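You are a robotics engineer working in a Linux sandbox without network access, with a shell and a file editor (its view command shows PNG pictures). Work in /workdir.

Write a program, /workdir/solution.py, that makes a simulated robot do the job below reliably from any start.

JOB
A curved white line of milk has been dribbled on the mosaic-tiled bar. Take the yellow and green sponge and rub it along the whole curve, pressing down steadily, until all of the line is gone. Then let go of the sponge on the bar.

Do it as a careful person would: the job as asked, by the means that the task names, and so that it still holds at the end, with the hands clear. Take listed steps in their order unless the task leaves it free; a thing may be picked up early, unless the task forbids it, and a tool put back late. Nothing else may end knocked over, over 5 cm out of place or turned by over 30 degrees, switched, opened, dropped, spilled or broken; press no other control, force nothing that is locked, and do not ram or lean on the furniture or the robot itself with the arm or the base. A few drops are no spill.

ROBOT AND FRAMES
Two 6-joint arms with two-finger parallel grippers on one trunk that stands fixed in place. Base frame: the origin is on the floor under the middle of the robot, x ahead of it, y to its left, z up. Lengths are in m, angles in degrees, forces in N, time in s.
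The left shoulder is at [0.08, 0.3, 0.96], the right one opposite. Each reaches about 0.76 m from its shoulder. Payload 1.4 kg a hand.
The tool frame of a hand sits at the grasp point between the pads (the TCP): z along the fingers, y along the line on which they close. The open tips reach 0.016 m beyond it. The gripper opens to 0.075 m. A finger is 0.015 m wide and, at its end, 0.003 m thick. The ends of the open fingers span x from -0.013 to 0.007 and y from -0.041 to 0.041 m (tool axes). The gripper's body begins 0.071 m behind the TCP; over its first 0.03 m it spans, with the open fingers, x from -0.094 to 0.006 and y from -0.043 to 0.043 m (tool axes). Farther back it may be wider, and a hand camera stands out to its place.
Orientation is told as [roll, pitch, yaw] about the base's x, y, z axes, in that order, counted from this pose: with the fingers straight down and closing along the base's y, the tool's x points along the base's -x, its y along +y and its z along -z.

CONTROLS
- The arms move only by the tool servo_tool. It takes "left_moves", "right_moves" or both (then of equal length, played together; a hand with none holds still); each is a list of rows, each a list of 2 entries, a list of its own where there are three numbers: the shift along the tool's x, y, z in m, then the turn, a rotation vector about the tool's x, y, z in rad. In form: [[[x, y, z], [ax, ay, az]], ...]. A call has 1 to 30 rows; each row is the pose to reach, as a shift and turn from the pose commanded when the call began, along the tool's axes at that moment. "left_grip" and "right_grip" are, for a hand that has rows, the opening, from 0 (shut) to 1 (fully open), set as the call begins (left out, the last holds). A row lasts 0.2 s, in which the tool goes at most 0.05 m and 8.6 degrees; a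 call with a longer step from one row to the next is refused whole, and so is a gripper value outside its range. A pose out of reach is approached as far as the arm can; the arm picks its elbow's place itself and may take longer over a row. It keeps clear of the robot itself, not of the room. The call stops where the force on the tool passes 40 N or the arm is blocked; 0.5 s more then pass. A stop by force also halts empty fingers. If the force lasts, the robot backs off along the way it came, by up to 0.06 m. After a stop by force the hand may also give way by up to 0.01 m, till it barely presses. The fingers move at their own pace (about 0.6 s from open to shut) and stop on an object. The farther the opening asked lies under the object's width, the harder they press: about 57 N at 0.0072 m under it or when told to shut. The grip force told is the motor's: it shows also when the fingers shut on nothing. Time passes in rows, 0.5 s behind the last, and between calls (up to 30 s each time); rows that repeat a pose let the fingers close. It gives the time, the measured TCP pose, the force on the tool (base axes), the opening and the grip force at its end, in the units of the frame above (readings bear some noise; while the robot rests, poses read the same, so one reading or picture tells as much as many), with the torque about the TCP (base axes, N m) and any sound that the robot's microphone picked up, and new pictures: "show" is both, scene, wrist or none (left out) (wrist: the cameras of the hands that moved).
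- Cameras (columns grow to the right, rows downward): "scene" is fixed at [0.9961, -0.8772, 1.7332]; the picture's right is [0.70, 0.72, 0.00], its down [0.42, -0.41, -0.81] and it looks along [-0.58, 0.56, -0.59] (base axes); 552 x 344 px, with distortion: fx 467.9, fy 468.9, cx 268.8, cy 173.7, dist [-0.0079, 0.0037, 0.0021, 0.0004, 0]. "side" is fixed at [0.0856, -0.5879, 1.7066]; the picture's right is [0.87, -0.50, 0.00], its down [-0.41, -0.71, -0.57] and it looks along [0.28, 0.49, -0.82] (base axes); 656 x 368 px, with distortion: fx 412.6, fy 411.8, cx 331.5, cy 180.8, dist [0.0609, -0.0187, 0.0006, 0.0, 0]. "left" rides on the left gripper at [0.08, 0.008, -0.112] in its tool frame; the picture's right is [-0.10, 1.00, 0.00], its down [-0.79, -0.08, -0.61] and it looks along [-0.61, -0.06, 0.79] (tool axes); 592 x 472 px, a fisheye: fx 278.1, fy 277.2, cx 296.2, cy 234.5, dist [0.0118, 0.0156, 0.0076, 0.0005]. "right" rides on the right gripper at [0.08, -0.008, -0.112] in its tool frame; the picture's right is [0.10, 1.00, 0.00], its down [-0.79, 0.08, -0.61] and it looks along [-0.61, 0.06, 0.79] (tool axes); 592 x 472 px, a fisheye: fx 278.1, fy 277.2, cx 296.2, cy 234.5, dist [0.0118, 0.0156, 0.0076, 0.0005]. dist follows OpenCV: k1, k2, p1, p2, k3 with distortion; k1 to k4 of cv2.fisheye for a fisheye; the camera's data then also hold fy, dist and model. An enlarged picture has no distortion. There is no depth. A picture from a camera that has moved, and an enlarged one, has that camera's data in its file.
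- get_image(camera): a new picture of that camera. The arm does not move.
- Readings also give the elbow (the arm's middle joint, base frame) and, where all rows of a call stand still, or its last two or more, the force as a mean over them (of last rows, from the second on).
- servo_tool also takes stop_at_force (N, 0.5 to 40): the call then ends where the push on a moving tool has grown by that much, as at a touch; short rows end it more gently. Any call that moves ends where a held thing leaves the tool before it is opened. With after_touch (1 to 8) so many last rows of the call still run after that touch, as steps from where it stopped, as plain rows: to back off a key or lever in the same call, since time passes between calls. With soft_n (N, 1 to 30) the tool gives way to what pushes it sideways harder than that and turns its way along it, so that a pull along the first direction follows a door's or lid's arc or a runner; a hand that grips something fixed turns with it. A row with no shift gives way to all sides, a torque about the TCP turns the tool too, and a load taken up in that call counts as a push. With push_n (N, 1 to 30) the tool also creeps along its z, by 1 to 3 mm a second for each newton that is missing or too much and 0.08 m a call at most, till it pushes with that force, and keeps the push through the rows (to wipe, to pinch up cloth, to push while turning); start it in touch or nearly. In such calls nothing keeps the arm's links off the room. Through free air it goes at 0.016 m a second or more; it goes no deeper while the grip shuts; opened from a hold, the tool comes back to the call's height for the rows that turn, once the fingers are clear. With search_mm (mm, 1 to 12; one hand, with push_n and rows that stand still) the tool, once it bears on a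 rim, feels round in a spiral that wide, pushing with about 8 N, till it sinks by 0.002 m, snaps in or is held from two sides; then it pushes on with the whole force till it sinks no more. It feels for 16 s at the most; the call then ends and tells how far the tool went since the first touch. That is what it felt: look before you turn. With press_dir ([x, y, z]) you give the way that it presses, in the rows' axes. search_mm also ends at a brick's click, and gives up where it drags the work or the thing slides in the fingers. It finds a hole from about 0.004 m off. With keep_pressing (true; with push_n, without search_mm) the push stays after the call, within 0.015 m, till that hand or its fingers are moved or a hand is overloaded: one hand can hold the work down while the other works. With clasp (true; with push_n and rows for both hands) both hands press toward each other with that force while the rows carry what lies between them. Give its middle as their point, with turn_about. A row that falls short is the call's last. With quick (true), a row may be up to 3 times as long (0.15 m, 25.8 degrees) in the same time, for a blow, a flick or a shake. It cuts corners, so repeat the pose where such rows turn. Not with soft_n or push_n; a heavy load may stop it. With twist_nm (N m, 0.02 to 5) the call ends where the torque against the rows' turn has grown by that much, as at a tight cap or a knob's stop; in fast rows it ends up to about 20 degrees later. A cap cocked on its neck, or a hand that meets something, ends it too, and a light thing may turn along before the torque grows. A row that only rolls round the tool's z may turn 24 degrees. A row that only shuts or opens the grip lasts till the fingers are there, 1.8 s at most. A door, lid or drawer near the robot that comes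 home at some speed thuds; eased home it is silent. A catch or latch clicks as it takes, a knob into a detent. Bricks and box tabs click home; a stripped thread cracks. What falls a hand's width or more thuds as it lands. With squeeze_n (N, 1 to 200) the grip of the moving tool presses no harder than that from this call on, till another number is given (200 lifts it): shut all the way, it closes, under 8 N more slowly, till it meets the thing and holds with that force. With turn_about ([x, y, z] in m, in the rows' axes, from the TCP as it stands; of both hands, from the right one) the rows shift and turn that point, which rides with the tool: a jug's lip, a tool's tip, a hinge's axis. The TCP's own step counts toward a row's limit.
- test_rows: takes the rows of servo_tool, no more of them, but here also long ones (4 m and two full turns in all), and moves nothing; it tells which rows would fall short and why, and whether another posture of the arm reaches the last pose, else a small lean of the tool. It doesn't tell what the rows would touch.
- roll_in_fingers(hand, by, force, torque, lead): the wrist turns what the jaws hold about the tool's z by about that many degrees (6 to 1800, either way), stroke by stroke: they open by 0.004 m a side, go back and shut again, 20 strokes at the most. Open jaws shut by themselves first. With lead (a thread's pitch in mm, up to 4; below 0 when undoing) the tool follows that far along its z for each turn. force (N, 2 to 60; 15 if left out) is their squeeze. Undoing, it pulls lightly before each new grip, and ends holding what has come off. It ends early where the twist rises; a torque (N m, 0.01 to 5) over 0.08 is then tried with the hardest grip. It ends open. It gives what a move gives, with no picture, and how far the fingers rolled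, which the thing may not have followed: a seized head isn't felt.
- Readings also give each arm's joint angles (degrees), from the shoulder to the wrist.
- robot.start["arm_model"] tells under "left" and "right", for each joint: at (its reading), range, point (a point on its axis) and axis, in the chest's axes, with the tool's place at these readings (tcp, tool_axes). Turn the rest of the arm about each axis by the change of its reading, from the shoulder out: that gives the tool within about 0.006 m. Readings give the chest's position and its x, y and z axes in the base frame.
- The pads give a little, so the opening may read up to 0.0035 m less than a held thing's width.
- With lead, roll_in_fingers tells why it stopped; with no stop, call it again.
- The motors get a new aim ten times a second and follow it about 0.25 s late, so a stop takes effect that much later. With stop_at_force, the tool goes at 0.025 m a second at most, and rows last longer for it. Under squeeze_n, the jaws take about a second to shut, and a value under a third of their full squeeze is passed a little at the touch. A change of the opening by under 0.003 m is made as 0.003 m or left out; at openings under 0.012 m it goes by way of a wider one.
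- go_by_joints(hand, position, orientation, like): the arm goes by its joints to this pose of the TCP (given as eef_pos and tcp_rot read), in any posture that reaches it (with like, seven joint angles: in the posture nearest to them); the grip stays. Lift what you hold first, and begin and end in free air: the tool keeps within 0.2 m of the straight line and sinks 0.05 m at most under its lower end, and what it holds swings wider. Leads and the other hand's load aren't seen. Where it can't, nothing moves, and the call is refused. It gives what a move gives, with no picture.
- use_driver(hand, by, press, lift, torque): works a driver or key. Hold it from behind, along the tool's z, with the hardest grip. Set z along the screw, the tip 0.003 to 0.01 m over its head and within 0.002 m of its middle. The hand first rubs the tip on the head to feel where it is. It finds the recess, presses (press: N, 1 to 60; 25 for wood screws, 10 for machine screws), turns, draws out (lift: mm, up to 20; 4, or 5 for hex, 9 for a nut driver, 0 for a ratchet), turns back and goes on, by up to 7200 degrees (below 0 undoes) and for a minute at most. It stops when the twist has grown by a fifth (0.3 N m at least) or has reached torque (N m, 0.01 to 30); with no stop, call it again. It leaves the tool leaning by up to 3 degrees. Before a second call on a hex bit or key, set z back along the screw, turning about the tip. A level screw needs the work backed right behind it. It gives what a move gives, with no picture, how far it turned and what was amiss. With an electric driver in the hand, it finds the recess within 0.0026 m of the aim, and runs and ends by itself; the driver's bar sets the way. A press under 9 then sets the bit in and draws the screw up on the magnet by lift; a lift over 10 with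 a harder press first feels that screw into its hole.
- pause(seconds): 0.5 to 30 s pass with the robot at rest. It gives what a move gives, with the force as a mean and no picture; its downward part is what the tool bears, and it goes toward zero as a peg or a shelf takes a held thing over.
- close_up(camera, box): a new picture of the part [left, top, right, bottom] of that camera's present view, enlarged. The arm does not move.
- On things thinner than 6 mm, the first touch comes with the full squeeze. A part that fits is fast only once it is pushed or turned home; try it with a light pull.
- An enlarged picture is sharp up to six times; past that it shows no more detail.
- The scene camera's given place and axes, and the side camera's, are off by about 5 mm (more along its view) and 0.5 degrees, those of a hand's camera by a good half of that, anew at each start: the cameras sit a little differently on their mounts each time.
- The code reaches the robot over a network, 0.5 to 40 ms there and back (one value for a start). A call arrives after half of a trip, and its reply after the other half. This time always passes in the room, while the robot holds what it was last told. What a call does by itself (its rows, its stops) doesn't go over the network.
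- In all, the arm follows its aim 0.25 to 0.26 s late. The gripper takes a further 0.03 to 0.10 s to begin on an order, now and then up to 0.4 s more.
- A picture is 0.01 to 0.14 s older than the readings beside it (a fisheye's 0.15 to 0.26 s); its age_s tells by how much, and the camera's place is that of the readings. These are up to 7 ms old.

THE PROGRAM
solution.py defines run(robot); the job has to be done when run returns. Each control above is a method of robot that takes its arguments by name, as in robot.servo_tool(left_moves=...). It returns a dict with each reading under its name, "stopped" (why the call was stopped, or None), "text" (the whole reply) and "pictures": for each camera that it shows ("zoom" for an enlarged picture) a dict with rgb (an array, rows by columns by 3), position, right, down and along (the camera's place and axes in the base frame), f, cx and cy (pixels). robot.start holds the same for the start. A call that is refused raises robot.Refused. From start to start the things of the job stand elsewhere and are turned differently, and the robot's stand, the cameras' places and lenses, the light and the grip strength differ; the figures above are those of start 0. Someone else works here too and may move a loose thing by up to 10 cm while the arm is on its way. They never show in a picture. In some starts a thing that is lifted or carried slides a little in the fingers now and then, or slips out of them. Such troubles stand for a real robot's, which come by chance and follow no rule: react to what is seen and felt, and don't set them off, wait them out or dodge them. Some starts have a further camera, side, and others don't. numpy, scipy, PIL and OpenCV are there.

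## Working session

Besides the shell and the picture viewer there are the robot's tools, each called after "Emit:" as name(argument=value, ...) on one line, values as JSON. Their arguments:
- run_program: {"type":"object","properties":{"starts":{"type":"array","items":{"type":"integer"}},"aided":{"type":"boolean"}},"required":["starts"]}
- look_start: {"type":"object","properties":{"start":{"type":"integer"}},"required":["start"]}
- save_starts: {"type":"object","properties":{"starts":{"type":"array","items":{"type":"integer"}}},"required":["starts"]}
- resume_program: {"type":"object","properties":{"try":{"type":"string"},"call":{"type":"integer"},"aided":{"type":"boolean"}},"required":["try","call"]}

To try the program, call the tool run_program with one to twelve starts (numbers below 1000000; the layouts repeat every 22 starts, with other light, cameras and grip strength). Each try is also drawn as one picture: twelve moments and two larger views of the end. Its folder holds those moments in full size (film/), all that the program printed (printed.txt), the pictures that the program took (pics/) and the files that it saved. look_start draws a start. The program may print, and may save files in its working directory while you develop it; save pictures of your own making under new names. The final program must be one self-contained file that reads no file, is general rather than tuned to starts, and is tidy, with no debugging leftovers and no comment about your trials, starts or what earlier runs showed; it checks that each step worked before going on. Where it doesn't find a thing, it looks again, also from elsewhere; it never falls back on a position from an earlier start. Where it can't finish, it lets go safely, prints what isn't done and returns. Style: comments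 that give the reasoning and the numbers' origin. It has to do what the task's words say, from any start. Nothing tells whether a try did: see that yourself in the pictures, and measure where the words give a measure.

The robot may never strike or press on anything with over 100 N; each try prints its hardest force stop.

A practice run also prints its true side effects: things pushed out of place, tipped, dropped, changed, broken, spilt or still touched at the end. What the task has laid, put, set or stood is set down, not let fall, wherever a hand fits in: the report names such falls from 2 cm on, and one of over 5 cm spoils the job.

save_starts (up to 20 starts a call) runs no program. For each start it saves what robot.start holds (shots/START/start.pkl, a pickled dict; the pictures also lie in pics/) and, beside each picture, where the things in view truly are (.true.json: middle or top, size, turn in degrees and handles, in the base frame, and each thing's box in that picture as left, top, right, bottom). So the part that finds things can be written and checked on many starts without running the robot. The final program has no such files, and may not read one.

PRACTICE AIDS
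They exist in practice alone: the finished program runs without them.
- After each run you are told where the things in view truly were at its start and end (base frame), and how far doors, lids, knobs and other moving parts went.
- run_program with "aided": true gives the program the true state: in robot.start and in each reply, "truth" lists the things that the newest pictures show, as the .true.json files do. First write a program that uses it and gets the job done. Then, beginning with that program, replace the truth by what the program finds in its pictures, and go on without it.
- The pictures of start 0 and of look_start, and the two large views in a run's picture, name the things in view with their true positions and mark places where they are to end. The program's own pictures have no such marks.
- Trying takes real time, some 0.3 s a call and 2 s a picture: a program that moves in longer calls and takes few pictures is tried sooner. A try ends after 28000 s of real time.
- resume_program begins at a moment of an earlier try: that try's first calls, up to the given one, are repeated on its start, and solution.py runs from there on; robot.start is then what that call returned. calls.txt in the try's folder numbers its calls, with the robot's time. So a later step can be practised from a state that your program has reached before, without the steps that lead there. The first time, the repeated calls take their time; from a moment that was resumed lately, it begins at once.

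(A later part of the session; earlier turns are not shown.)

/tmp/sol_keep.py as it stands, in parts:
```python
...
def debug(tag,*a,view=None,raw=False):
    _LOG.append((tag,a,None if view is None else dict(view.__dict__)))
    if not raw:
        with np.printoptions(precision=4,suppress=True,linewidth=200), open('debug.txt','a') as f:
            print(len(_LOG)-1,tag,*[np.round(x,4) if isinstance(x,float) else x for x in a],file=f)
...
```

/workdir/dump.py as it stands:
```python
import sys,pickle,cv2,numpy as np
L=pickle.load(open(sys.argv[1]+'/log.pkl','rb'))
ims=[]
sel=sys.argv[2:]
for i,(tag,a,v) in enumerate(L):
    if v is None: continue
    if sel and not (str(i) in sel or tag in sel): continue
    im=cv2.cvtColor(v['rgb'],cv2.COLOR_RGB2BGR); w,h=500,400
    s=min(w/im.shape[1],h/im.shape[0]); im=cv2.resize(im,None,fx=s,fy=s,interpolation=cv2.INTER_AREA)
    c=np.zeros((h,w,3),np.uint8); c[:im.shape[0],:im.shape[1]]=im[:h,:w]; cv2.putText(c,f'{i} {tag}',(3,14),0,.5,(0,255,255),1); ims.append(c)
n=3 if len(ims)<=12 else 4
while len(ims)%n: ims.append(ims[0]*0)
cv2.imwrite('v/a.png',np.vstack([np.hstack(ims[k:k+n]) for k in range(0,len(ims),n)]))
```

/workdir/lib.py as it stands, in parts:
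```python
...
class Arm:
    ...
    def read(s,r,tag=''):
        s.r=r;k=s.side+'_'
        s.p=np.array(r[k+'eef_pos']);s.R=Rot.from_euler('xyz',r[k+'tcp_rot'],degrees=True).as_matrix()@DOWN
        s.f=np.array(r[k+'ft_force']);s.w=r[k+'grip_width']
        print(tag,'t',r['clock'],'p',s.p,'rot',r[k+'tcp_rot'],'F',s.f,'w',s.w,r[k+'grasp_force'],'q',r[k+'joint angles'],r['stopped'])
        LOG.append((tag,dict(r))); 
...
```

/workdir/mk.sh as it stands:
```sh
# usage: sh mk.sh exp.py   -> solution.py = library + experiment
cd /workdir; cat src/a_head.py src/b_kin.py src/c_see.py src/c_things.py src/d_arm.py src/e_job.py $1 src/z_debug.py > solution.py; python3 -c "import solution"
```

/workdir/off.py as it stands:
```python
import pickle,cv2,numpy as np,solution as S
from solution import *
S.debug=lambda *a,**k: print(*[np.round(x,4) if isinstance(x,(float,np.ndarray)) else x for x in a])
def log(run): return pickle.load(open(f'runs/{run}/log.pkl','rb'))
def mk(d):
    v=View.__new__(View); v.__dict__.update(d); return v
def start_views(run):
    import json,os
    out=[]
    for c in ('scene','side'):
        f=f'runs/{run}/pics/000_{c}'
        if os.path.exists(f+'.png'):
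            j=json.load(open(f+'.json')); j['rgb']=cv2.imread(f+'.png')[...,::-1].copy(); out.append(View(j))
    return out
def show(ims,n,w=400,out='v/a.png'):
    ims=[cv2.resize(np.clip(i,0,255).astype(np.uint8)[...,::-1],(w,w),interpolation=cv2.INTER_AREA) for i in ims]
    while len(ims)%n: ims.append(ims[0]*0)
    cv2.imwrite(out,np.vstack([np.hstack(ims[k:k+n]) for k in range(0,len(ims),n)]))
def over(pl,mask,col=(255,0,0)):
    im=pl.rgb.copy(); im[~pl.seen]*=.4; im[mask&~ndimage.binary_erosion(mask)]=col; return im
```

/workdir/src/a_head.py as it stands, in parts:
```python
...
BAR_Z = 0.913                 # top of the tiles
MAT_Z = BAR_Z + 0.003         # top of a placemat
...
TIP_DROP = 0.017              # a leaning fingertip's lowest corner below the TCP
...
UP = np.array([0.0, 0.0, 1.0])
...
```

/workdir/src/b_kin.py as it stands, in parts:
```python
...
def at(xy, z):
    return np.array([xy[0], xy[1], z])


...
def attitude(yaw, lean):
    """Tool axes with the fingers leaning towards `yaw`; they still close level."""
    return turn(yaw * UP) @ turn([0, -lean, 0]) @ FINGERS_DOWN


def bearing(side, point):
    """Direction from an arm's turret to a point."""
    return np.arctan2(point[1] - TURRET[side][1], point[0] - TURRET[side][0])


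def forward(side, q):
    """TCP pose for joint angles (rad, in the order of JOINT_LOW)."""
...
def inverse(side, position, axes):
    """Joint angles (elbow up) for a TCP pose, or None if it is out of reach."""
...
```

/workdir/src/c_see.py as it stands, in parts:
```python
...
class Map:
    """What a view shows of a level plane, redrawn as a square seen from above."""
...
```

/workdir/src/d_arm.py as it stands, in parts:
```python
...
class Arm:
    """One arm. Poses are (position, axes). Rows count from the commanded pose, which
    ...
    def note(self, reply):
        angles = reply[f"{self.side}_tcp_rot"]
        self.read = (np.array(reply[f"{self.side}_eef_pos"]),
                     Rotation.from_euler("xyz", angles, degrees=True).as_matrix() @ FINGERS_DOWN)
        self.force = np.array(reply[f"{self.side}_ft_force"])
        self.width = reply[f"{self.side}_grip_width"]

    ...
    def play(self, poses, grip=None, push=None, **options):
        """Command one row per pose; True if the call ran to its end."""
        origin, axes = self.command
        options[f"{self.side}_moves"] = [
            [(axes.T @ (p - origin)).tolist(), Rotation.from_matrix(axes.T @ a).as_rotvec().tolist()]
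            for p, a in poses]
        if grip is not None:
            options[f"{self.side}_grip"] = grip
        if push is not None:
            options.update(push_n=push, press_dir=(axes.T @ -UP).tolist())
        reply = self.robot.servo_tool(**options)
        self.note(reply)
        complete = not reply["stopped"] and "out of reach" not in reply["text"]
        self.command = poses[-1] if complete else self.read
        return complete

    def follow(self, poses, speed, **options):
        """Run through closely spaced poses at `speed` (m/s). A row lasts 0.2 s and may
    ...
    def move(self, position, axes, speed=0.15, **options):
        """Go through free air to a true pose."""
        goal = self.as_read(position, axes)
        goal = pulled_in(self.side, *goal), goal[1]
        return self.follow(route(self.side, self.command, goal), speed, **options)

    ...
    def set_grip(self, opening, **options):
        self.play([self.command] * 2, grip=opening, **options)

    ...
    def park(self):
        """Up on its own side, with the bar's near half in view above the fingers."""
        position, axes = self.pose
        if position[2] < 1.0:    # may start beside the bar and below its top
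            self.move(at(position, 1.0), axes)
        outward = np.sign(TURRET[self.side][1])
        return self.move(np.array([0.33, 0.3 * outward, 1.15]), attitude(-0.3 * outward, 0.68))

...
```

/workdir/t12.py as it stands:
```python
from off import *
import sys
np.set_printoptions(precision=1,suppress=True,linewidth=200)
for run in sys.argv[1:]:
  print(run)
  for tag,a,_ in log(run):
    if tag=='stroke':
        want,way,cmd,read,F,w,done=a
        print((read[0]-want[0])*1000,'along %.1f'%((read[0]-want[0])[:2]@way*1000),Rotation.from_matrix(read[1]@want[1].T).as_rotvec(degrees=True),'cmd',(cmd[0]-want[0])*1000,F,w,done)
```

Emit:
run_program(starts=[9,1,13,16])

```text
start 9: the program ran to its end; ended at 180 s after 98 calls; force stops 0; side effects: none; picture: runs/014_start9/film.png
truly, at the start (base frame, m): sponge middle [0.634, -0.136, 0.929]; placemat middle [0.545, 0.257, 0.914], turned -90.0 degrees
truly, at the end (base frame, m): sponge middle [0.625, -0.092, 0.929]; placemat middle [0.55, 0.26, 0.914], turned -90.0 degrees

start 1: the program ran to its end; ended at 154 s after 102 calls; force stops 0; side effects: none; picture: runs/014_start1/film.png
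truly, at the start (base frame, m): sponge middle [0.627, -0.196, 0.929]; placemat middle [0.645, 0.157, 0.914], turned -90.0 degrees
truly, at the end (base frame, m): sponge middle [0.63, -0.166, 0.929]; mug middle [0.279, 0.657, 0.961], turned -130.0 degrees; placemat middle [0.657, 0.159, 0.914], turned -90.0 degrees

start 13: the program ran to its end; ended at 176 s after 96 calls; force stops 0; side effects: none; picture: runs/014_start13/film.png
truly, at the start (base frame, m): sponge middle [0.623, -0.32, 0.929]; mug middle [0.129, 0.557, 0.961], turned -130.0 degrees; placemat middle [0.495, 0.057, 0.914], turned -90.0 degrees; coffee bean jar middle [0.22, 0.69, 0.973], turned -90.0 degrees; ground coffee glass middle [0.36, 0.72, 0.951], turned -90.0 degrees
truly, at the end (base frame, m): sponge middle [0.609, -0.259, 0.929]; placemat middle [0.5, 0.055, 0.914], turned -90.0 degrees; mug middle [0.129, 0.557, 0.961], turned -130.0 degrees; coffee bean jar middle [0.22, 0.69, 0.973], turned -90.0 degrees

start 16: the program ran to its end; ended at 161 s after 96 calls; force stops 0; side effects: none; picture: runs/014_start16/film.png
truly, at the start (base frame, m): sponge middle [0.553, -0.024, 0.929]; placemat middle [0.545, 0.257, 0.914], turned -90.0 degrees
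truly, at the end (base frame, m): sponge middle [0.57, -0.018, 0.929]; placemat middle [0.55, 0.259, 0.914], turned -90.0 degrees
```

```bash
cd /workdir; for s in 9 1 13 16; do grep -vE "sponge fit|^ \[|end s|look " runs/014_start$s/debug.txt | sed 's/array//g;s/np.float64//g' | cut -c1-150; echo; done; python3 t12.py 014_start9 014_start1 | cut -c1-110 | awk 'NR<10 || (NR>17 && NR<27)'; cat > ends.py <<'E'
from off import *
import sys
ims=[]
for run in sys.argv[1:]:
    L=log(run); tags=[t for t,a,v in L]
    def pic(i,crop=None):
        im=L[i][2]['rgb'].copy(); cv2.putText(im,f'{run} {i} {tags[i]}',(60,20),0,.7,(255,255,0),2); return im
    row=[]
    for t in ('lifted','rubbed'):
        row.append(pic(len(tags)-1-tags[::-1].index(t)) if t in tags else np.zeros((9,9,3)))
    if 'inspect' in tags:
        k=len(tags)-1-tags[::-1].index('inspect'); milk=L[k][1][0]
        for i in [i for i in range(k,len(L)) if tags[i] in('look',)][:2]:
            pl=Map(mk(L[i][2]),MAT_Z,milk.mean(0),.16,.0008); row.append(pl.rgb*1.3)
    while len(row)<4: row.append(np.zeros((9,9,3)))
    ims+=row
show(ims,4,380)
E
python3 ends.py 014_start9 014_start1 014_start13 014_start16
```

```text
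10 milk left [0.4914 0.131 ] [0.075  0.1455] [0.084 0.164]
11 pin [0.4847 0.3831] [0.4839 0.3855 0.9305] [ 3.6  0.7 12.3] (385, 31, 322, 451)
14 milk right [0.4927 0.1467] [0.0765 0.1485] [0.075  0.1455]
15 line [[0.4581 0.0681]
21 hover (([ 0.638 , -0.1363,  0.9451]), (1.94855001804643)) [ 0.0001 -0.007   0.0035] 1.6746
26 hover (([ 0.6441, -0.1345,  0.9397]), (1.9392399471074346)) [-0.0061  0.0027  0.0012] 1.6234
27 slide [ 0.6441 -0.1345  0.9397] [-83.4242 -50.0545  45.    ] 0.01 0.01
28 sliding [ 0.6387 -0.1311  0.937 ] [ 0.6424 -0.1294  0.9584] [-9.6 -2.4  1.4]
29 sliding [ 0.6441 -0.1345  0.9397] [ 0.6518 -0.137   0.9633] [0.4 0.2 2.7]
30 sliding [ 0.6345 -0.1373  0.9397] [ 0.6489 -0.1383  0.9618] [7.7 1.9 4.2]
36 slid (([ 0.6457, -0.1416,  0.9448]), (3.02334273131109))
41 hover (([ 0.6462, -0.1403,  0.9443]), (-0.12041289028877242)) [0.0067 0.0017 0.0076] 1.7871
42 touch [ 0.6323 -0.1386  0.9393] [ 0.0029  0.0007 -0.006 ] [4.6 3.2 5.8]
43 down [ 0.6343 -0.1386  0.9384] [-6.7752 45.    ] [3.7 2.  1.1]
44 lifted 0.0362 0.0274
45 pressed [ 0.0026  0.0027 -0.0003] [2.  1.4 9.3]
62 rubbed True 0.0372
63 set down [ 0.6153 -0.0902  0.9407] [6.5 2.6 2.8]
68 rests (([ 0.6261, -0.088 ,  0.945 ]), (-0.11433299747655135)) (([ 0.6273, -0.105 ]), (-0.11824992227870296))
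72 rim [-0.0286  0.8528  1.2517  1.6032] 1.0
73 left None
76 second

9 milk left [0.5924 0.0291] [0.0765 0.1485] [0.086 0.162]
10 pin [0.577  0.2798] [0.5917 0.2813 0.934 ] [ 0.  -0.8 10.3] (483, -73, 325, 453)
13 milk right [0.6241 0.0495] [0.108 0.177] [0.0765 0.1485]
14 line [[ 0.5544 -0.0382]
19 hover (([ 0.6321, -0.2024,  0.9449]), (1.851059807106735)) [-0.0002 -0.0113  0.0033] 1.4369
24 hover (([ 0.6322, -0.2025,  0.9446]), (1.8479922328157303)) [-0.0027 -0.0017 -0.0056] 0.6622
25 slide [ 0.6322 -0.2025  0.9446] [-83.3539 -75.0185  45.    ] 0.0 0.0
26 sliding [ 0.628  -0.1963  0.9419] [ 0.6291 -0.1941  0.9571] [-8.5 -0.9  1. ]
27 sliding [ 0.6322 -0.2025  0.9446] [ 0.6368 -0.2066  0.9585] [-13.    1.6  -2.6]
28 sliding [ 0.6322 -0.2025  0.9446] [ 0.6369 -0.2067  0.9587] [-7.8  1.4 -0.5]
33 slid (([ 0.6408, -0.1975,  0.9433]), (0.15730667204021284))
38 hover (([ 0.6351, -0.2046,  0.9469]), (0.16796087497025253)) [-0.0019 -0.0048 -0.0113] 0.8396
43 hover (([ 0.6345, -0.2078,  0.9476]), (3.306019627373836)) [ 0.0034 -0.0067 -0.0018] 0.435
48 hover (([ 0.6346, -0.208 ,  0.9475]), (0.16291525456811953)) [-0.001  -0.0001 -0.0001] 0.1375
49 touch [ 0.6208 -0.2102  0.9425] [ 0.0051  0.0005 -0.0119] [3.1 0.2 6.6]
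50 down [ 0.625  -0.2099  0.94  ] [ 9.013 45.   ] [-2.3 -0.7 -2.4]
51 lifted 0.0341 0.0296
52 pressed [ 0.0035  0.0009 -0.0018] [-2.8 -1.8  7.1]
61 rubbed False 0.0343
62 set down [ 0.6214 -0.1686  0.9437] [4.6 1.7 3.4]
66 rests (([ 0.6337, -0.1669,  0.9462]), (3.3119153151498053)) (([ 0.633, -0.168]), (0.15730667204021284))
70 rim [-0.0028  0.755   1.0756  1.4253] 1.0
71 left None
74 second

10 milk left [ 0.4421 -0.0589] [0.075 0.15 ] [0.084 0.154]
11 pin [0.4366 0.1919] [0.4354 0.1921 0.9296] [ 2.6 -0.2 12.7] (330, -182, 328, 465)
14 milk right [ 0.445  -0.0596] [0.075  0.1485] [0.075 0.15 ]
15 line [[ 0.4119 -0.1365]
21 hover (([ 0.6295, -0.3226,  0.9441]), (1.3182896084402762)) [-0.0039 -0.0003  0.0027] 1.7477
22 slide [ 0.6295 -0.3226  0.9441] [75.741  68.1669 40.    ] 0.0 0.0
23 sliding [ 0.6267 -0.3283  0.9423] [ 0.6304 -0.3306  0.9586] [-13.6   0.8   0.3]
24 sliding [ 0.6295 -0.3226  0.9441] [ 0.633  -0.3187  0.9593] [-11.4  -2.6  -0.4]
25 sliding [ 0.6295 -0.3226  0.9441] [ 0.6331 -0.3186  0.9595] [-7.7 -1.3 -0.3]
31 slid (([ 0.6255, -0.2986,  0.9465]), (0.8547969300085287))
36 hover (([ 0.6275, -0.3048,  0.9467]), (0.848500992907165)) [ 0.0028 -0.007  -0.0028] 1.7869
41 hover (([ 0.6268, -0.3056,  0.9462]), (0.8519217815051111)) [-0.0029  0.0003 -0.0036] 1.0916
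42 touch [ 0.6176 -0.3161  0.9412] [ 0.0002  0.0017 -0.0108] [ 6.  -3.   6.1]
43 down [ 0.617  -0.3137  0.9408] [48.9763 45.    ] [-7.7  0.8 -1.3]
44 lifted 0.0323 0.03
45 pressed [ 0.0031 -0.0004 -0.0013] [-2.5 -1.9  9.6]
62 rubbed True 0.0327
63 set down [ 0.5979 -0.2749  0.9445] [-4.   0.5  2. ]
67 rests (([ 0.6086, -0.2674,  0.9451]), (0.8519437825121332)) (([ 0.603 , -0.2734]), (0.854796930008529))
71 rim [-0.056   0.5383  0.7527  0.9346] 1.0
72 left None
75 second

10 milk left [0.496  0.1342] [0.075 0.147] [0.086 0.164]
11 pin [0.4896 0.3864] [0.4887 0.3871 0.9332] [ 3.8  0.1 13.4] (389, 28, 325, 454)
14 milk right [0.4975 0.1431] [0.075  0.1485] [0.075 0.147]
15 line [[0.4622 0.0663]
21 hover (([ 0.5643, -0.0233,  0.9433]), (-0.8509683887277698)) [-0.0036 -0.0025  0.0061] 1.4205
22 slide [ 0.5643 -0.0233  0.9433] [-77.9371 -70.1434  45.    ] 0.0 0.0
23 sliding [ 0.5583 -0.0192  0.9406] [ 0.5596 -0.0159  0.9555] [-7.7 -3.6  1.3]
24 sliding [ 0.5643 -0.0233  0.9433] [ 0.5684 -0.0252  0.9542] [-3.1  0.   0.5]
25 sliding [ 0.5643 -0.0233  0.9433] [ 0.5685 -0.0253  0.9541] [-4.7 -0.2 -0.1]
30 slid (([ 0.5739, -0.0134,  0.9448]), (0.6129742106487571))
35 hover (([ 0.5713, -0.0161,  0.9464]), (0.6259000207263494)) [-0.0036  0.0001 -0.0095] 1.9197
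36 touch [ 0.5599 -0.0243  0.9414] [ 0.0033  0.0036 -0.015 ] [1.3 0.1 5.6]
37 down [ 0.5618 -0.0218  0.9422] [35.1208 45.    ] [-2.  -2.1 -1.1]
38 lifted 0.0337 0.0337
39 pressed [ 0.0028  0.0019 -0.0023] [-3.3 -2.9  6.2]
52 rubbed False 0.0339
53 set down [ 0.5619 -0.0241  0.9456] [4.  2.1 3. ]
58 rests (([ 0.5738, -0.0188,  0.9454]), (0.5962823769696022)) (([ 0.5713, -0.0161]), (0.6129742106487571))
62 rim [-0.0186  1.442   1.8859  2.491 ] 1.0
63 left None
66 second

014_start9
[ 0.  25.8  0.2] along 25.8 [ 5.6 -2.7  2.5] cmd [-35.9  26.4 -35.2] [ -6.8 -11.5   5.3] 0.0372 True
[-9.3 31.8  0.3] along 28.1 [ 7.2 -1.   3.8] cmd [-63.5  22.2 -50.7] [ 2.5 -4.5  8.8] 0.0372 True
[22.9  3.8 -2.8] along -1.8 [ 2.3 -5.  -2.8] cmd [  6.5 -59.  -63.4] [4.5 9.1 8.7] 0.0372 True
[10.1 11.5 -4. ] along -15.2 [ 2.8 -3.1 -0.6] cmd [-33.2 -35.5 -62.6] [4.9 5.6 8.1] 0.0372 True
[ 4.4 28.  -0.8] along 27.9 [ 5.7 -3.2  2.1] cmd [-35.2  25.4 -34. ] [-4.2 -8.5  6.8] 0.0372 True
[-6.9 35.2 -0.5] along 28.6 [ 7.6 -1.2  3.6] cmd [-62.6  20.9 -49.4] [-0.9 -7.5  7.7] 0.0372 True
[22.9  8.5 -3.2] along -6.4 [ 2.7 -5.  -2.6] cmd [  7.4 -59.4 -64. ] [ 4.8 10.9  9.5] 0.0373 True
[11.3 16.  -4.4] along -19.4 [ 2.8 -3.3 -0.7] cmd [-33.2 -35.3 -62.6] [4.8 6.5 8.5] 0.0372 True
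014_start1
[11.1 31.5 -2.2] along 31.0 [ 6.1 -4.8  3.1] cmd [-38.5  44.  -42. ] [-2.  -6.5  8.2] 0.0345 True
[15.1 31.7 -0.2] along 32.0 [ 7.6 -5.2  2.7] cmd [-36.4  36.8 -39.1] [ 4.5 -1.8  7.9] 0.0345 True
[22.2  2.  -4.2] along -0.1 [ 1.2 -5.7 -2.2] cmd [  1.7 -64.9 -58.4] [0.8 8.2 9.9] 0.0345 True
[16.2 12.8 -6. ] along -20.2 [ 2.7 -3.7  0.7] cmd [-43.9 -20.7 -62.5] [6.9 4.  7.8] 0.0345 True
[13.4 33.1 -3.4] along 32.5 [ 6.1 -4.5  2.9] cmd [-38.5  43.1 -41.3] [-5.6 -9.2  5.8] 0.0345 True
[19.4 34.3 -1.7] along 34.7 [ 7.6 -5.5  2.5] cmd [-36.3  36.3 -39. ] [-0.6 -5.8  7.2] 0.0345 True
[31.7  8.8  6.3] along -6.2 [ 3.5 -7.7 -1.9] cmd [31.7  8.8  6.3] [2.2 3.2 2.1] 0.0343 False
[97.6 85.1  6.3] along -125.0 [ 3.5 -7.7 -1.9] cmd [97.6 85.1  6.3] [2.2 3.2 2.1] 0.0343 False
```

View /workdir/v/a.png

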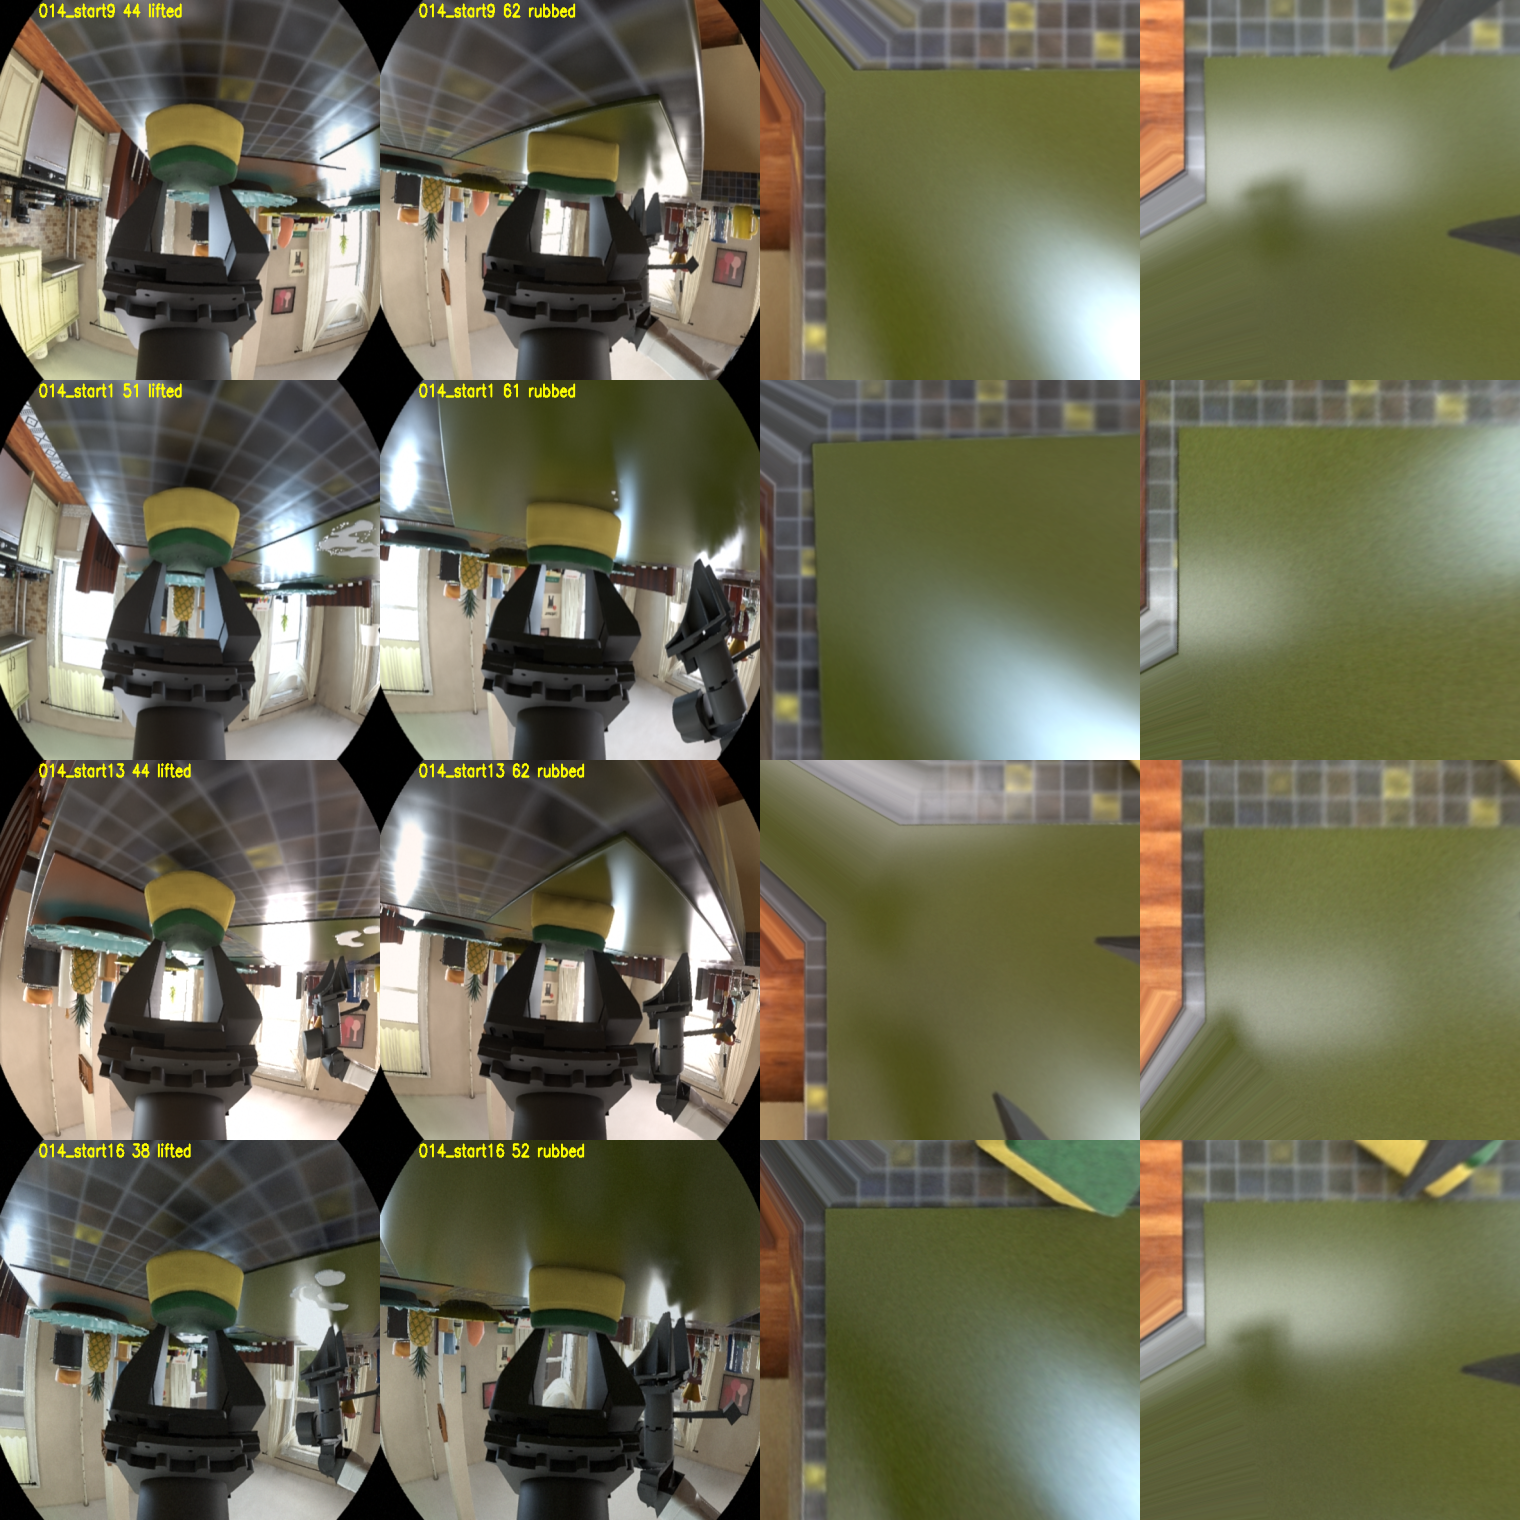

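```bash
cd /workdir; python3 dump.py runs/014_start1 8 12 61 69 73; python3 - <<'E'
p='src/d_arm.py'; s=open(p).read()
s=s.replace('''        self.command = poses[-1] if complete else self.read
''','''        if not complete: debug("incomplete", self.side, reply["stopped"], [l for l in reply["text"].split("\\n") if not l.startswith(("left_", "right_", "clock", "chest", "left joints", "right joints"))], reply[f"{self.side}_joint angles"] if f"{self.side}_joint angles" in reply else list(reply))
        self.command = poses[-1] if complete else self.read
''')
open(p,'w').write(s)
E
cat > x3.py <<'E'


def run(robot):
    a=Arm(robot,'right'); a.park(); a.set_grip(0.6)
    for spot,lean in (((.42,-.15),20),((.62,-.25),40),((.52,-.15),30)):
        touch,axes=at(spot,BAR_Z+TIP_DROP),attitude(bearing('right',spot),np.radians(lean))
        a.move(touch+.06*UP,axes); a.move(touch+.01*UP,axes,speed=.05)
        for d in [(0,0,-.01),(0,0,-.02),(-.005,0,-.035),(-.015,0,-.035),(-.015,.02,-.035),(-.015,-.02,-.035),(-.03,0,-.035),(0,0,-.02),(0,0,.03)]:
            a.follow([(touch+d,axes)],.04); r=robot.pause(seconds=.5); a.note(r)
            debug('k',a.command,a.read,a.force,np.array(r['right_ft_torque']),raw=True)
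    a.park()
E
sh mk.sh x3.py
```

```text
(no output)
```

View /workdir/v/a.png

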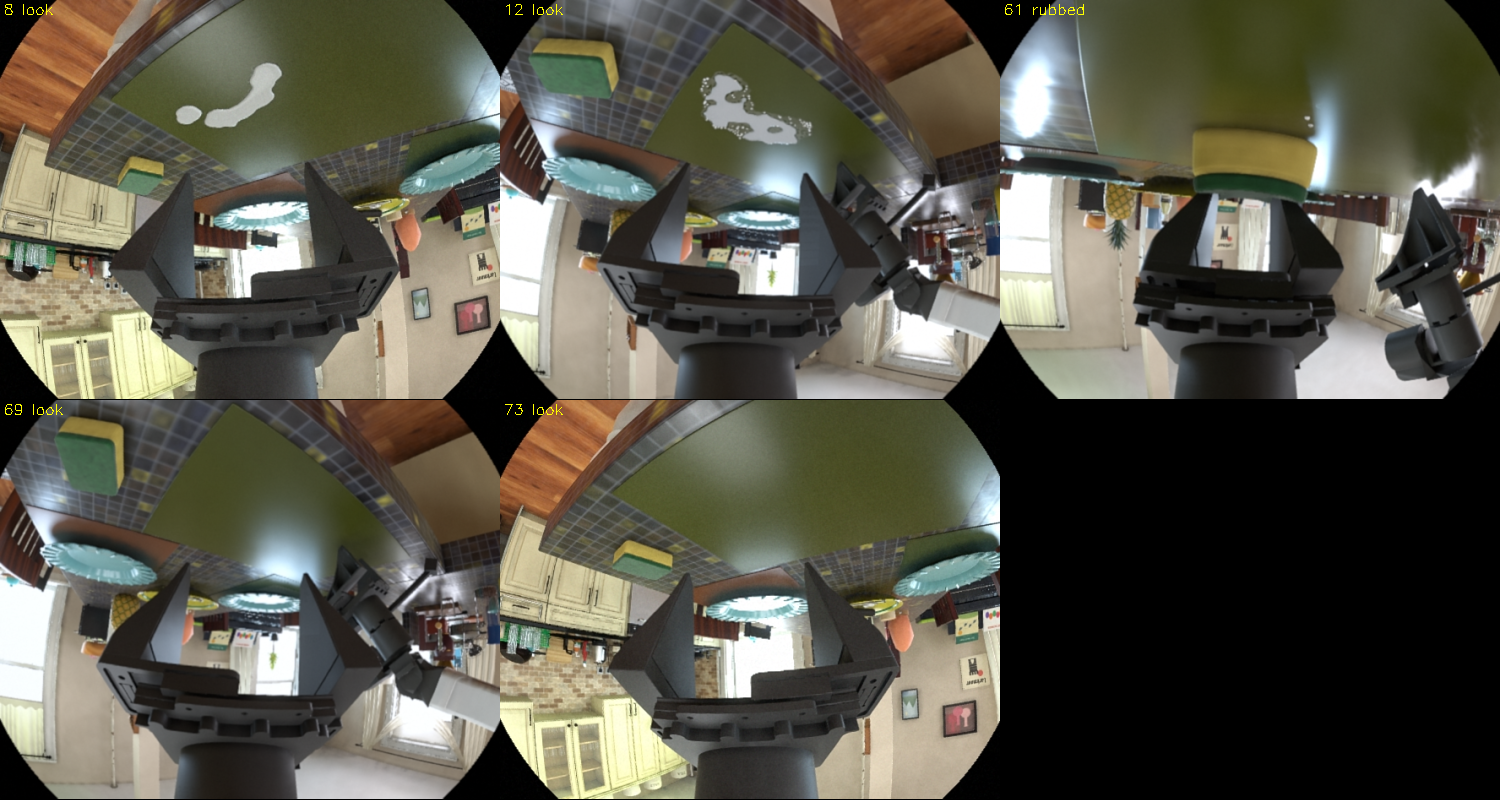

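Emit:
run_program(starts=[19], aided=true)

```text
start 19: the program ran to its end; ended at 80 s after 66 calls; force stops 0; side effects: none; picture: runs/015_start19/film.png
truly, at the start (base frame, m): sponge middle [0.525, -0.312, 0.929]; placemat middle [0.495, 0.107, 0.914], turned -90.0 degrees; mug middle [0.129, 0.607, 0.961], turned -130.0 degrees
truly, at the end (base frame, m): sponge middle [0.527, -0.316, 0.929]; placemat middle [0.495, 0.107, 0.914], turned -90.0 degrees; mug middle [0.129, 0.607, 0.961], turned -130.0 degrees
```

```bash
cd /workdir; cat > t13.py <<'E'
from off import *
np.set_printoptions(precision=3,suppress=True,linewidth=200)
T=[];D=[]
for tag,a,_ in log('015_start19'):
    if tag=='incomplete': print(a)
    if tag!='k': continue
    cmd,read,F,M=a; qc=inverse('right',*cmd); q=inverse('right',*read)
    if qc is None: continue
    p0,a0=forward('right',q); J=[]
    for s in np.eye(6)*1e-5:
        p,ax=forward('right',q+s); J.append(np.r_[(p-p0),Rotation.from_matrix(ax@a0.T).as_rotvec()]/1e-5)
    tau=np.array(J)@np.r_[F,M]; T.append(tau); D.append(q-qc); print(F,(read[0]-cmd[0])*1000,tau,np.degrees(q-qc))
T=np.array(T);D=np.array(D)
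for j in range(6): 
    c=np.polyfit(T[:,j],D[:,j],1); print(j,1/c[0],np.degrees(c[1]),np.corrcoef(T[:,j],D[:,j])[0,1])
E
python3 t13.py
```

```text
[1.  1.1 6.7] [-0.1 -0.1 10.1] [ 0.246 -2.39  -2.21  -0.487  0.208  0.066] [-0.057 -0.869 -1.101  1.47   0.148 -0.128]
[ 0.8 -0.3 11.4] [-0.2  0.  19.6] [-0.198 -4.048 -3.353 -0.493  0.084  0.012] [-0.082 -1.949 -1.761  2.511  0.259 -0.152]
[-1.6 -3.1 15.6] [ 3.7  0.5 34.1] [-0.771 -5.461 -3.753 -0.021 -0.054 -0.068] [-0.252 -3.896 -2.235  2.731  0.355 -0.403]
[-0.2 -2.8 15.1] [12.9  0.8 34.1] [-0.832 -5.3   -4.075 -0.412  0.005 -0.067] [-0.716 -3.382 -2.662  1.142  0.32  -0.661]
[-5.4 -8.4 13.8] [ 12.  -16.7  35.5] [-1.951 -4.852 -1.817  1.19  -0.675 -0.352] [-1.619 -4.242 -1.969  2.368 -2.687 -2.012]
[-1.8  2.6 13.5] [13.6 16.5 33.9] [ 1.076 -4.849 -3.937 -0.651  0.26   0.132] [ 1.089 -3.083 -2.743 -0.362  0.904  0.903]
[ 1.3 -4.6 14. ] [25.6  0.8 34.9] [-1.672 -4.96  -4.114 -0.706 -0.459 -0.206] [-1.056 -2.983 -2.868 -1.441 -0.739 -0.84 ]
[-5.8 -2.9  7.7] [-1.2 -0.1 19.7] [-0.171 -2.701 -0.512  1.103  0.069  0.039] [ 0.195 -2.937 -0.332  1.17  -0.381  0.199]
[-4.1 -1.8 -1.7] [-0.3 -1.2  0.3] [-0.067  0.579  1.586  1.102 -0.064  0.01 ] [-0.013 -0.446  0.562 -0.415 -0.337  0.1  ]
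[5.3 0.8 5.8] [-0.5  3.2 10.5] [ 0.216 -3.144 -3.267 -1.687  0.112 -0.001] [ 0.163 -0.877 -0.636  0.915  0.588 -0.102]
[ 2.4 -0.2  7.6] [-0.4  3.  19.8] [-0.109 -4.02  -3.25  -1.28   0.096 -0.049] [ 0.12  -1.723 -1.056  1.58   0.652 -0.059]
[-0.2 -0.1 10.2] [ 4.1  3.  33.9] [ 0.085 -5.371 -3.702 -1.163  0.204  0.013] [ 0.037 -2.883 -1.446  1.23   0.808 -0.119]
[0.8 0.  7.8] [13.1  3.6 33.8] [ 0.057 -4.07  -3.044 -1.072  0.139 -0.001] [-0.025 -2.142 -1.755 -1.003  0.947 -0.167]
[-5.  -4.4  6.3] [ 12.2 -12.1  34.3] [-1.972 -3.309 -1.17   0.152 -0.394 -0.166] [-1.278 -2.703 -0.994 -1.106 -0.171 -0.837]
[2.1 3.1 7.6] [13.6 19.4 33.2] [ 1.468 -4.029 -3.376 -1.382  0.376  0.22 ] [ 1.233 -2.284 -0.917 -2.493  1.966  1.224]
[6.4 0.1 4.7] [26.4  4.2 33.9] [-0.241 -2.542 -3.274 -1.745  0.03   0.038] [-0.157 -1.19  -1.658 -5.062  1.037  0.266]
[-8.2 -0.3  2.8] [-1.3  2.6 19.5] [ 0.324 -1.308  0.851  1.304  0.235  0.068] [-0.011 -2.474  0.564  0.103  0.873  0.366]
[-6.2 -0.8 -2. ] [-1.1  2.1  1.4] [-0.104  1.028  1.981  1.517  0.027  0.016] [ 0.081 -0.899  1.471 -1.175  0.386  0.367]
[2.7 1.8 5.8] [-0.4 -1.1 10.7] [ 0.485 -2.672 -2.647 -1.099  0.319  0.069] [-0.208 -0.863 -1.007  1.47   0.273  0.046]
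[ 2.3  1.  10.1] [-0.5 -1.1 20.2] [ 0.187 -4.553 -3.857 -1.248  0.228  0.04 ] [-0.203 -1.796 -1.575  2.371  0.271  0.049]
[-1.4 -2.1 13.3] [ 3.9 -0.8 34.4] [-0.605 -5.849 -3.808 -0.581  0.045 -0.049] [-0.345 -3.435 -1.654  1.889  0.336 -0.076]
[ 0.1 -1.7 12. ] [12.7 -0.9 34.5] [-0.593 -5.385 -3.943 -0.991  0.081 -0.069] [-0.716 -3.006 -1.758 -0.138  0.458 -0.32 ]
[-7.4 -7.5 10.2] [ 11.6 -18.4  35.4] [-2.133 -4.451 -1.032  1.072 -0.616 -0.248] [-1.613 -4.021 -0.6    0.362 -2.325 -1.406]
[0.4 3.3 8.6] [14.3 14.5 33.9] [ 1.308 -3.952 -3.338 -1.146  0.385  0.212] [ 0.668 -2.424 -2.097 -1.376  1.191  1.186]
[ 3.3 -2.7  8.4] [26.1 -0.2 34.9] [-1.646 -3.82  -3.507 -1.313 -0.39  -0.085] [-0.772 -2.09  -2.287 -2.912 -0.77  -0.18 ]
[-7.8 -2.1  4.7] [-0.5 -1.5 20.2] [ 0.213 -1.995  0.468  1.353  0.168  0.059] [ 0.043 -2.427 -0.382  1.11  -0.607  0.173]
[-4.  -1.1 -1.8] [-0.3 -0.7  1.2] [0.062 0.74  1.472 1.013 0.002 0.025] [ 0.095 -0.52   0.643 -0.522 -0.529  0.22 ]
0 84.8118161634685 -0.016265071775822263 0.9424155396502285
1 135.71078945670192 -0.830158570249572 0.7377725132288253
2 114.87338103067117 -0.07452409941348077 0.8897332818105128
3 151.84369237206562 0.2707998020713505 0.21962978469771685
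4 19.567104430882818 0.07364144881775574 0.8389743994287174
5 10.926053199674497 -0.02151799246530427 0.9598886839579873
```

```bash
cd /workdir; cat > t14.py <<'E'
from off import *
np.set_printoptions(precision=2,suppress=True,linewidth=200)
R=[]
for tag,a,_ in log('015_start19'):
    if tag!='k': continue
    cmd,read,F,M=a; qc=inverse('right',*cmd); q=inverse('right',*read)
    if read[0][2]-cmd[0][2]<.005: continue
    c=np.array([.007,0,.016]); p0,a0=forward('right',q); J=[]
    for s in np.eye(6)*1e-5:
        p,ax=forward('right',q+s); J.append((p+ax@c-p0-a0@c)/1e-5)
    R.append((np.array(J),q-qc,F))
for K3 in (5,10,15,20,30,40,80):
  for K4 in (10,):
    K=np.array([80,80,80,K3,K4,10]); res=[];fs=[]
    for J,d,F in R:
        A=J/K[:,None]; f=np.linalg.lstsq(A[:5]*np.sqrt(K[:5,None]),d[:5]*np.sqrt(K[:5]),rcond=None)[0]; res.append(np.degrees(d-A@f)); fs.append(np.r_[f,F])
    print(K3,K4,np.sqrt(np.mean(np.square(res),0)),np.mean(res,0))
    if K3 in(10,): print(np.array(fs))
E
python3 t14.py
```

```text
5 10 [0.35 0.31 0.58 0.62 0.86 0.34] [-0.17  0.04 -0.08  0.09  0.43 -0.05]
10 10 [0.35 0.29 0.54 0.57 0.86 0.34] [-0.17  0.04 -0.08  0.09  0.43 -0.05]
[[-1.34 -0.54  4.61  1.    1.1   6.7 ]
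 [-2.74 -1.11  9.02  0.8  -0.3  11.4 ]
 [-4.77 -2.16 15.47 -1.6  -3.1  15.6 ]
 [-3.41 -2.24 14.27 -0.2  -2.8  15.1 ]
 [-3.64 -5.02 15.82 -5.4  -8.4  13.8 ]
 [-3.39  0.55 13.12 -1.8   2.6  13.5 ]
 [-1.48 -2.45 12.76  1.3  -4.6  14.  ]
 [-3.02 -1.21  9.21 -5.8  -2.9   7.7 ]
 [-2.07  0.27  2.72  5.3   0.8   5.8 ]
 [-3.94  0.04  5.15  2.4  -0.2   7.6 ]
 [-5.85 -0.2   8.16 -0.2  -0.1  10.2 ]
 [-2.96  0.06  6.3   0.8   0.    7.8 ]
 [-3.72 -2.11  6.96 -5.   -4.4   6.3 ]
 [-2.29  2.19  5.67  2.1   3.1   7.6 ]
 [ 2.12  0.44  3.2   6.4   0.1   4.7 ]
 [-4.23 -0.08  5.27 -8.2  -0.3   2.8 ]
 [-1.79 -0.74  3.62  2.7   1.8   5.8 ]
 [-3.44 -1.28  6.81  2.3   1.   10.1 ]
 [-5.4  -2.09 11.03 -1.4  -2.1  13.3 ]
 [-3.62 -1.97  9.67  0.1  -1.7  12.  ]
 [-4.44 -4.65 11.02 -7.4  -7.5  10.2 ]
 [-2.67  0.59  8.24  0.4   3.3   8.6 ]
 [-0.41 -1.57  7.25  3.3  -2.7   8.4 ]
 [-3.5  -1.36  6.82 -7.8  -2.1   4.7 ]]
15 10 [0.35 0.28 0.51 0.54 0.86 0.34] [-0.17  0.05 -0.08  0.09  0.43 -0.05]
20 10 [0.35 0.28 0.51 0.53 0.86 0.34] [-0.17  0.05 -0.09  0.09  0.44 -0.05]
30 10 [0.35 0.29 0.53 0.56 0.86 0.33] [-0.17  0.06 -0.1   0.1   0.44 -0.05]
40 10 [0.35 0.31 0.58 0.62 0.86 0.33] [-0.17  0.07 -0.1   0.1   0.44 -0.05]
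80 10 [0.35 0.41 0.8  0.87 0.86 0.33] [-0.17  0.11 -0.13  0.12  0.44 -0.05]
```

```bash
cd /workdir; python3 dump.py runs/014_start13 17 24 27; cp v/a.png v/p1.png; python3 dump.py runs/014_start9 23 29 32; cp v/a.png v/p2.png; python3 dump.py runs/014_start16 17 24 27;  python3 -c "
import cv2,numpy as np
cv2.imwrite('v/a.png',np.vstack([cv2.imread(f'v/{n}.png') for n in ('p1','p2','a')]))"
```

```text
(no output)
```

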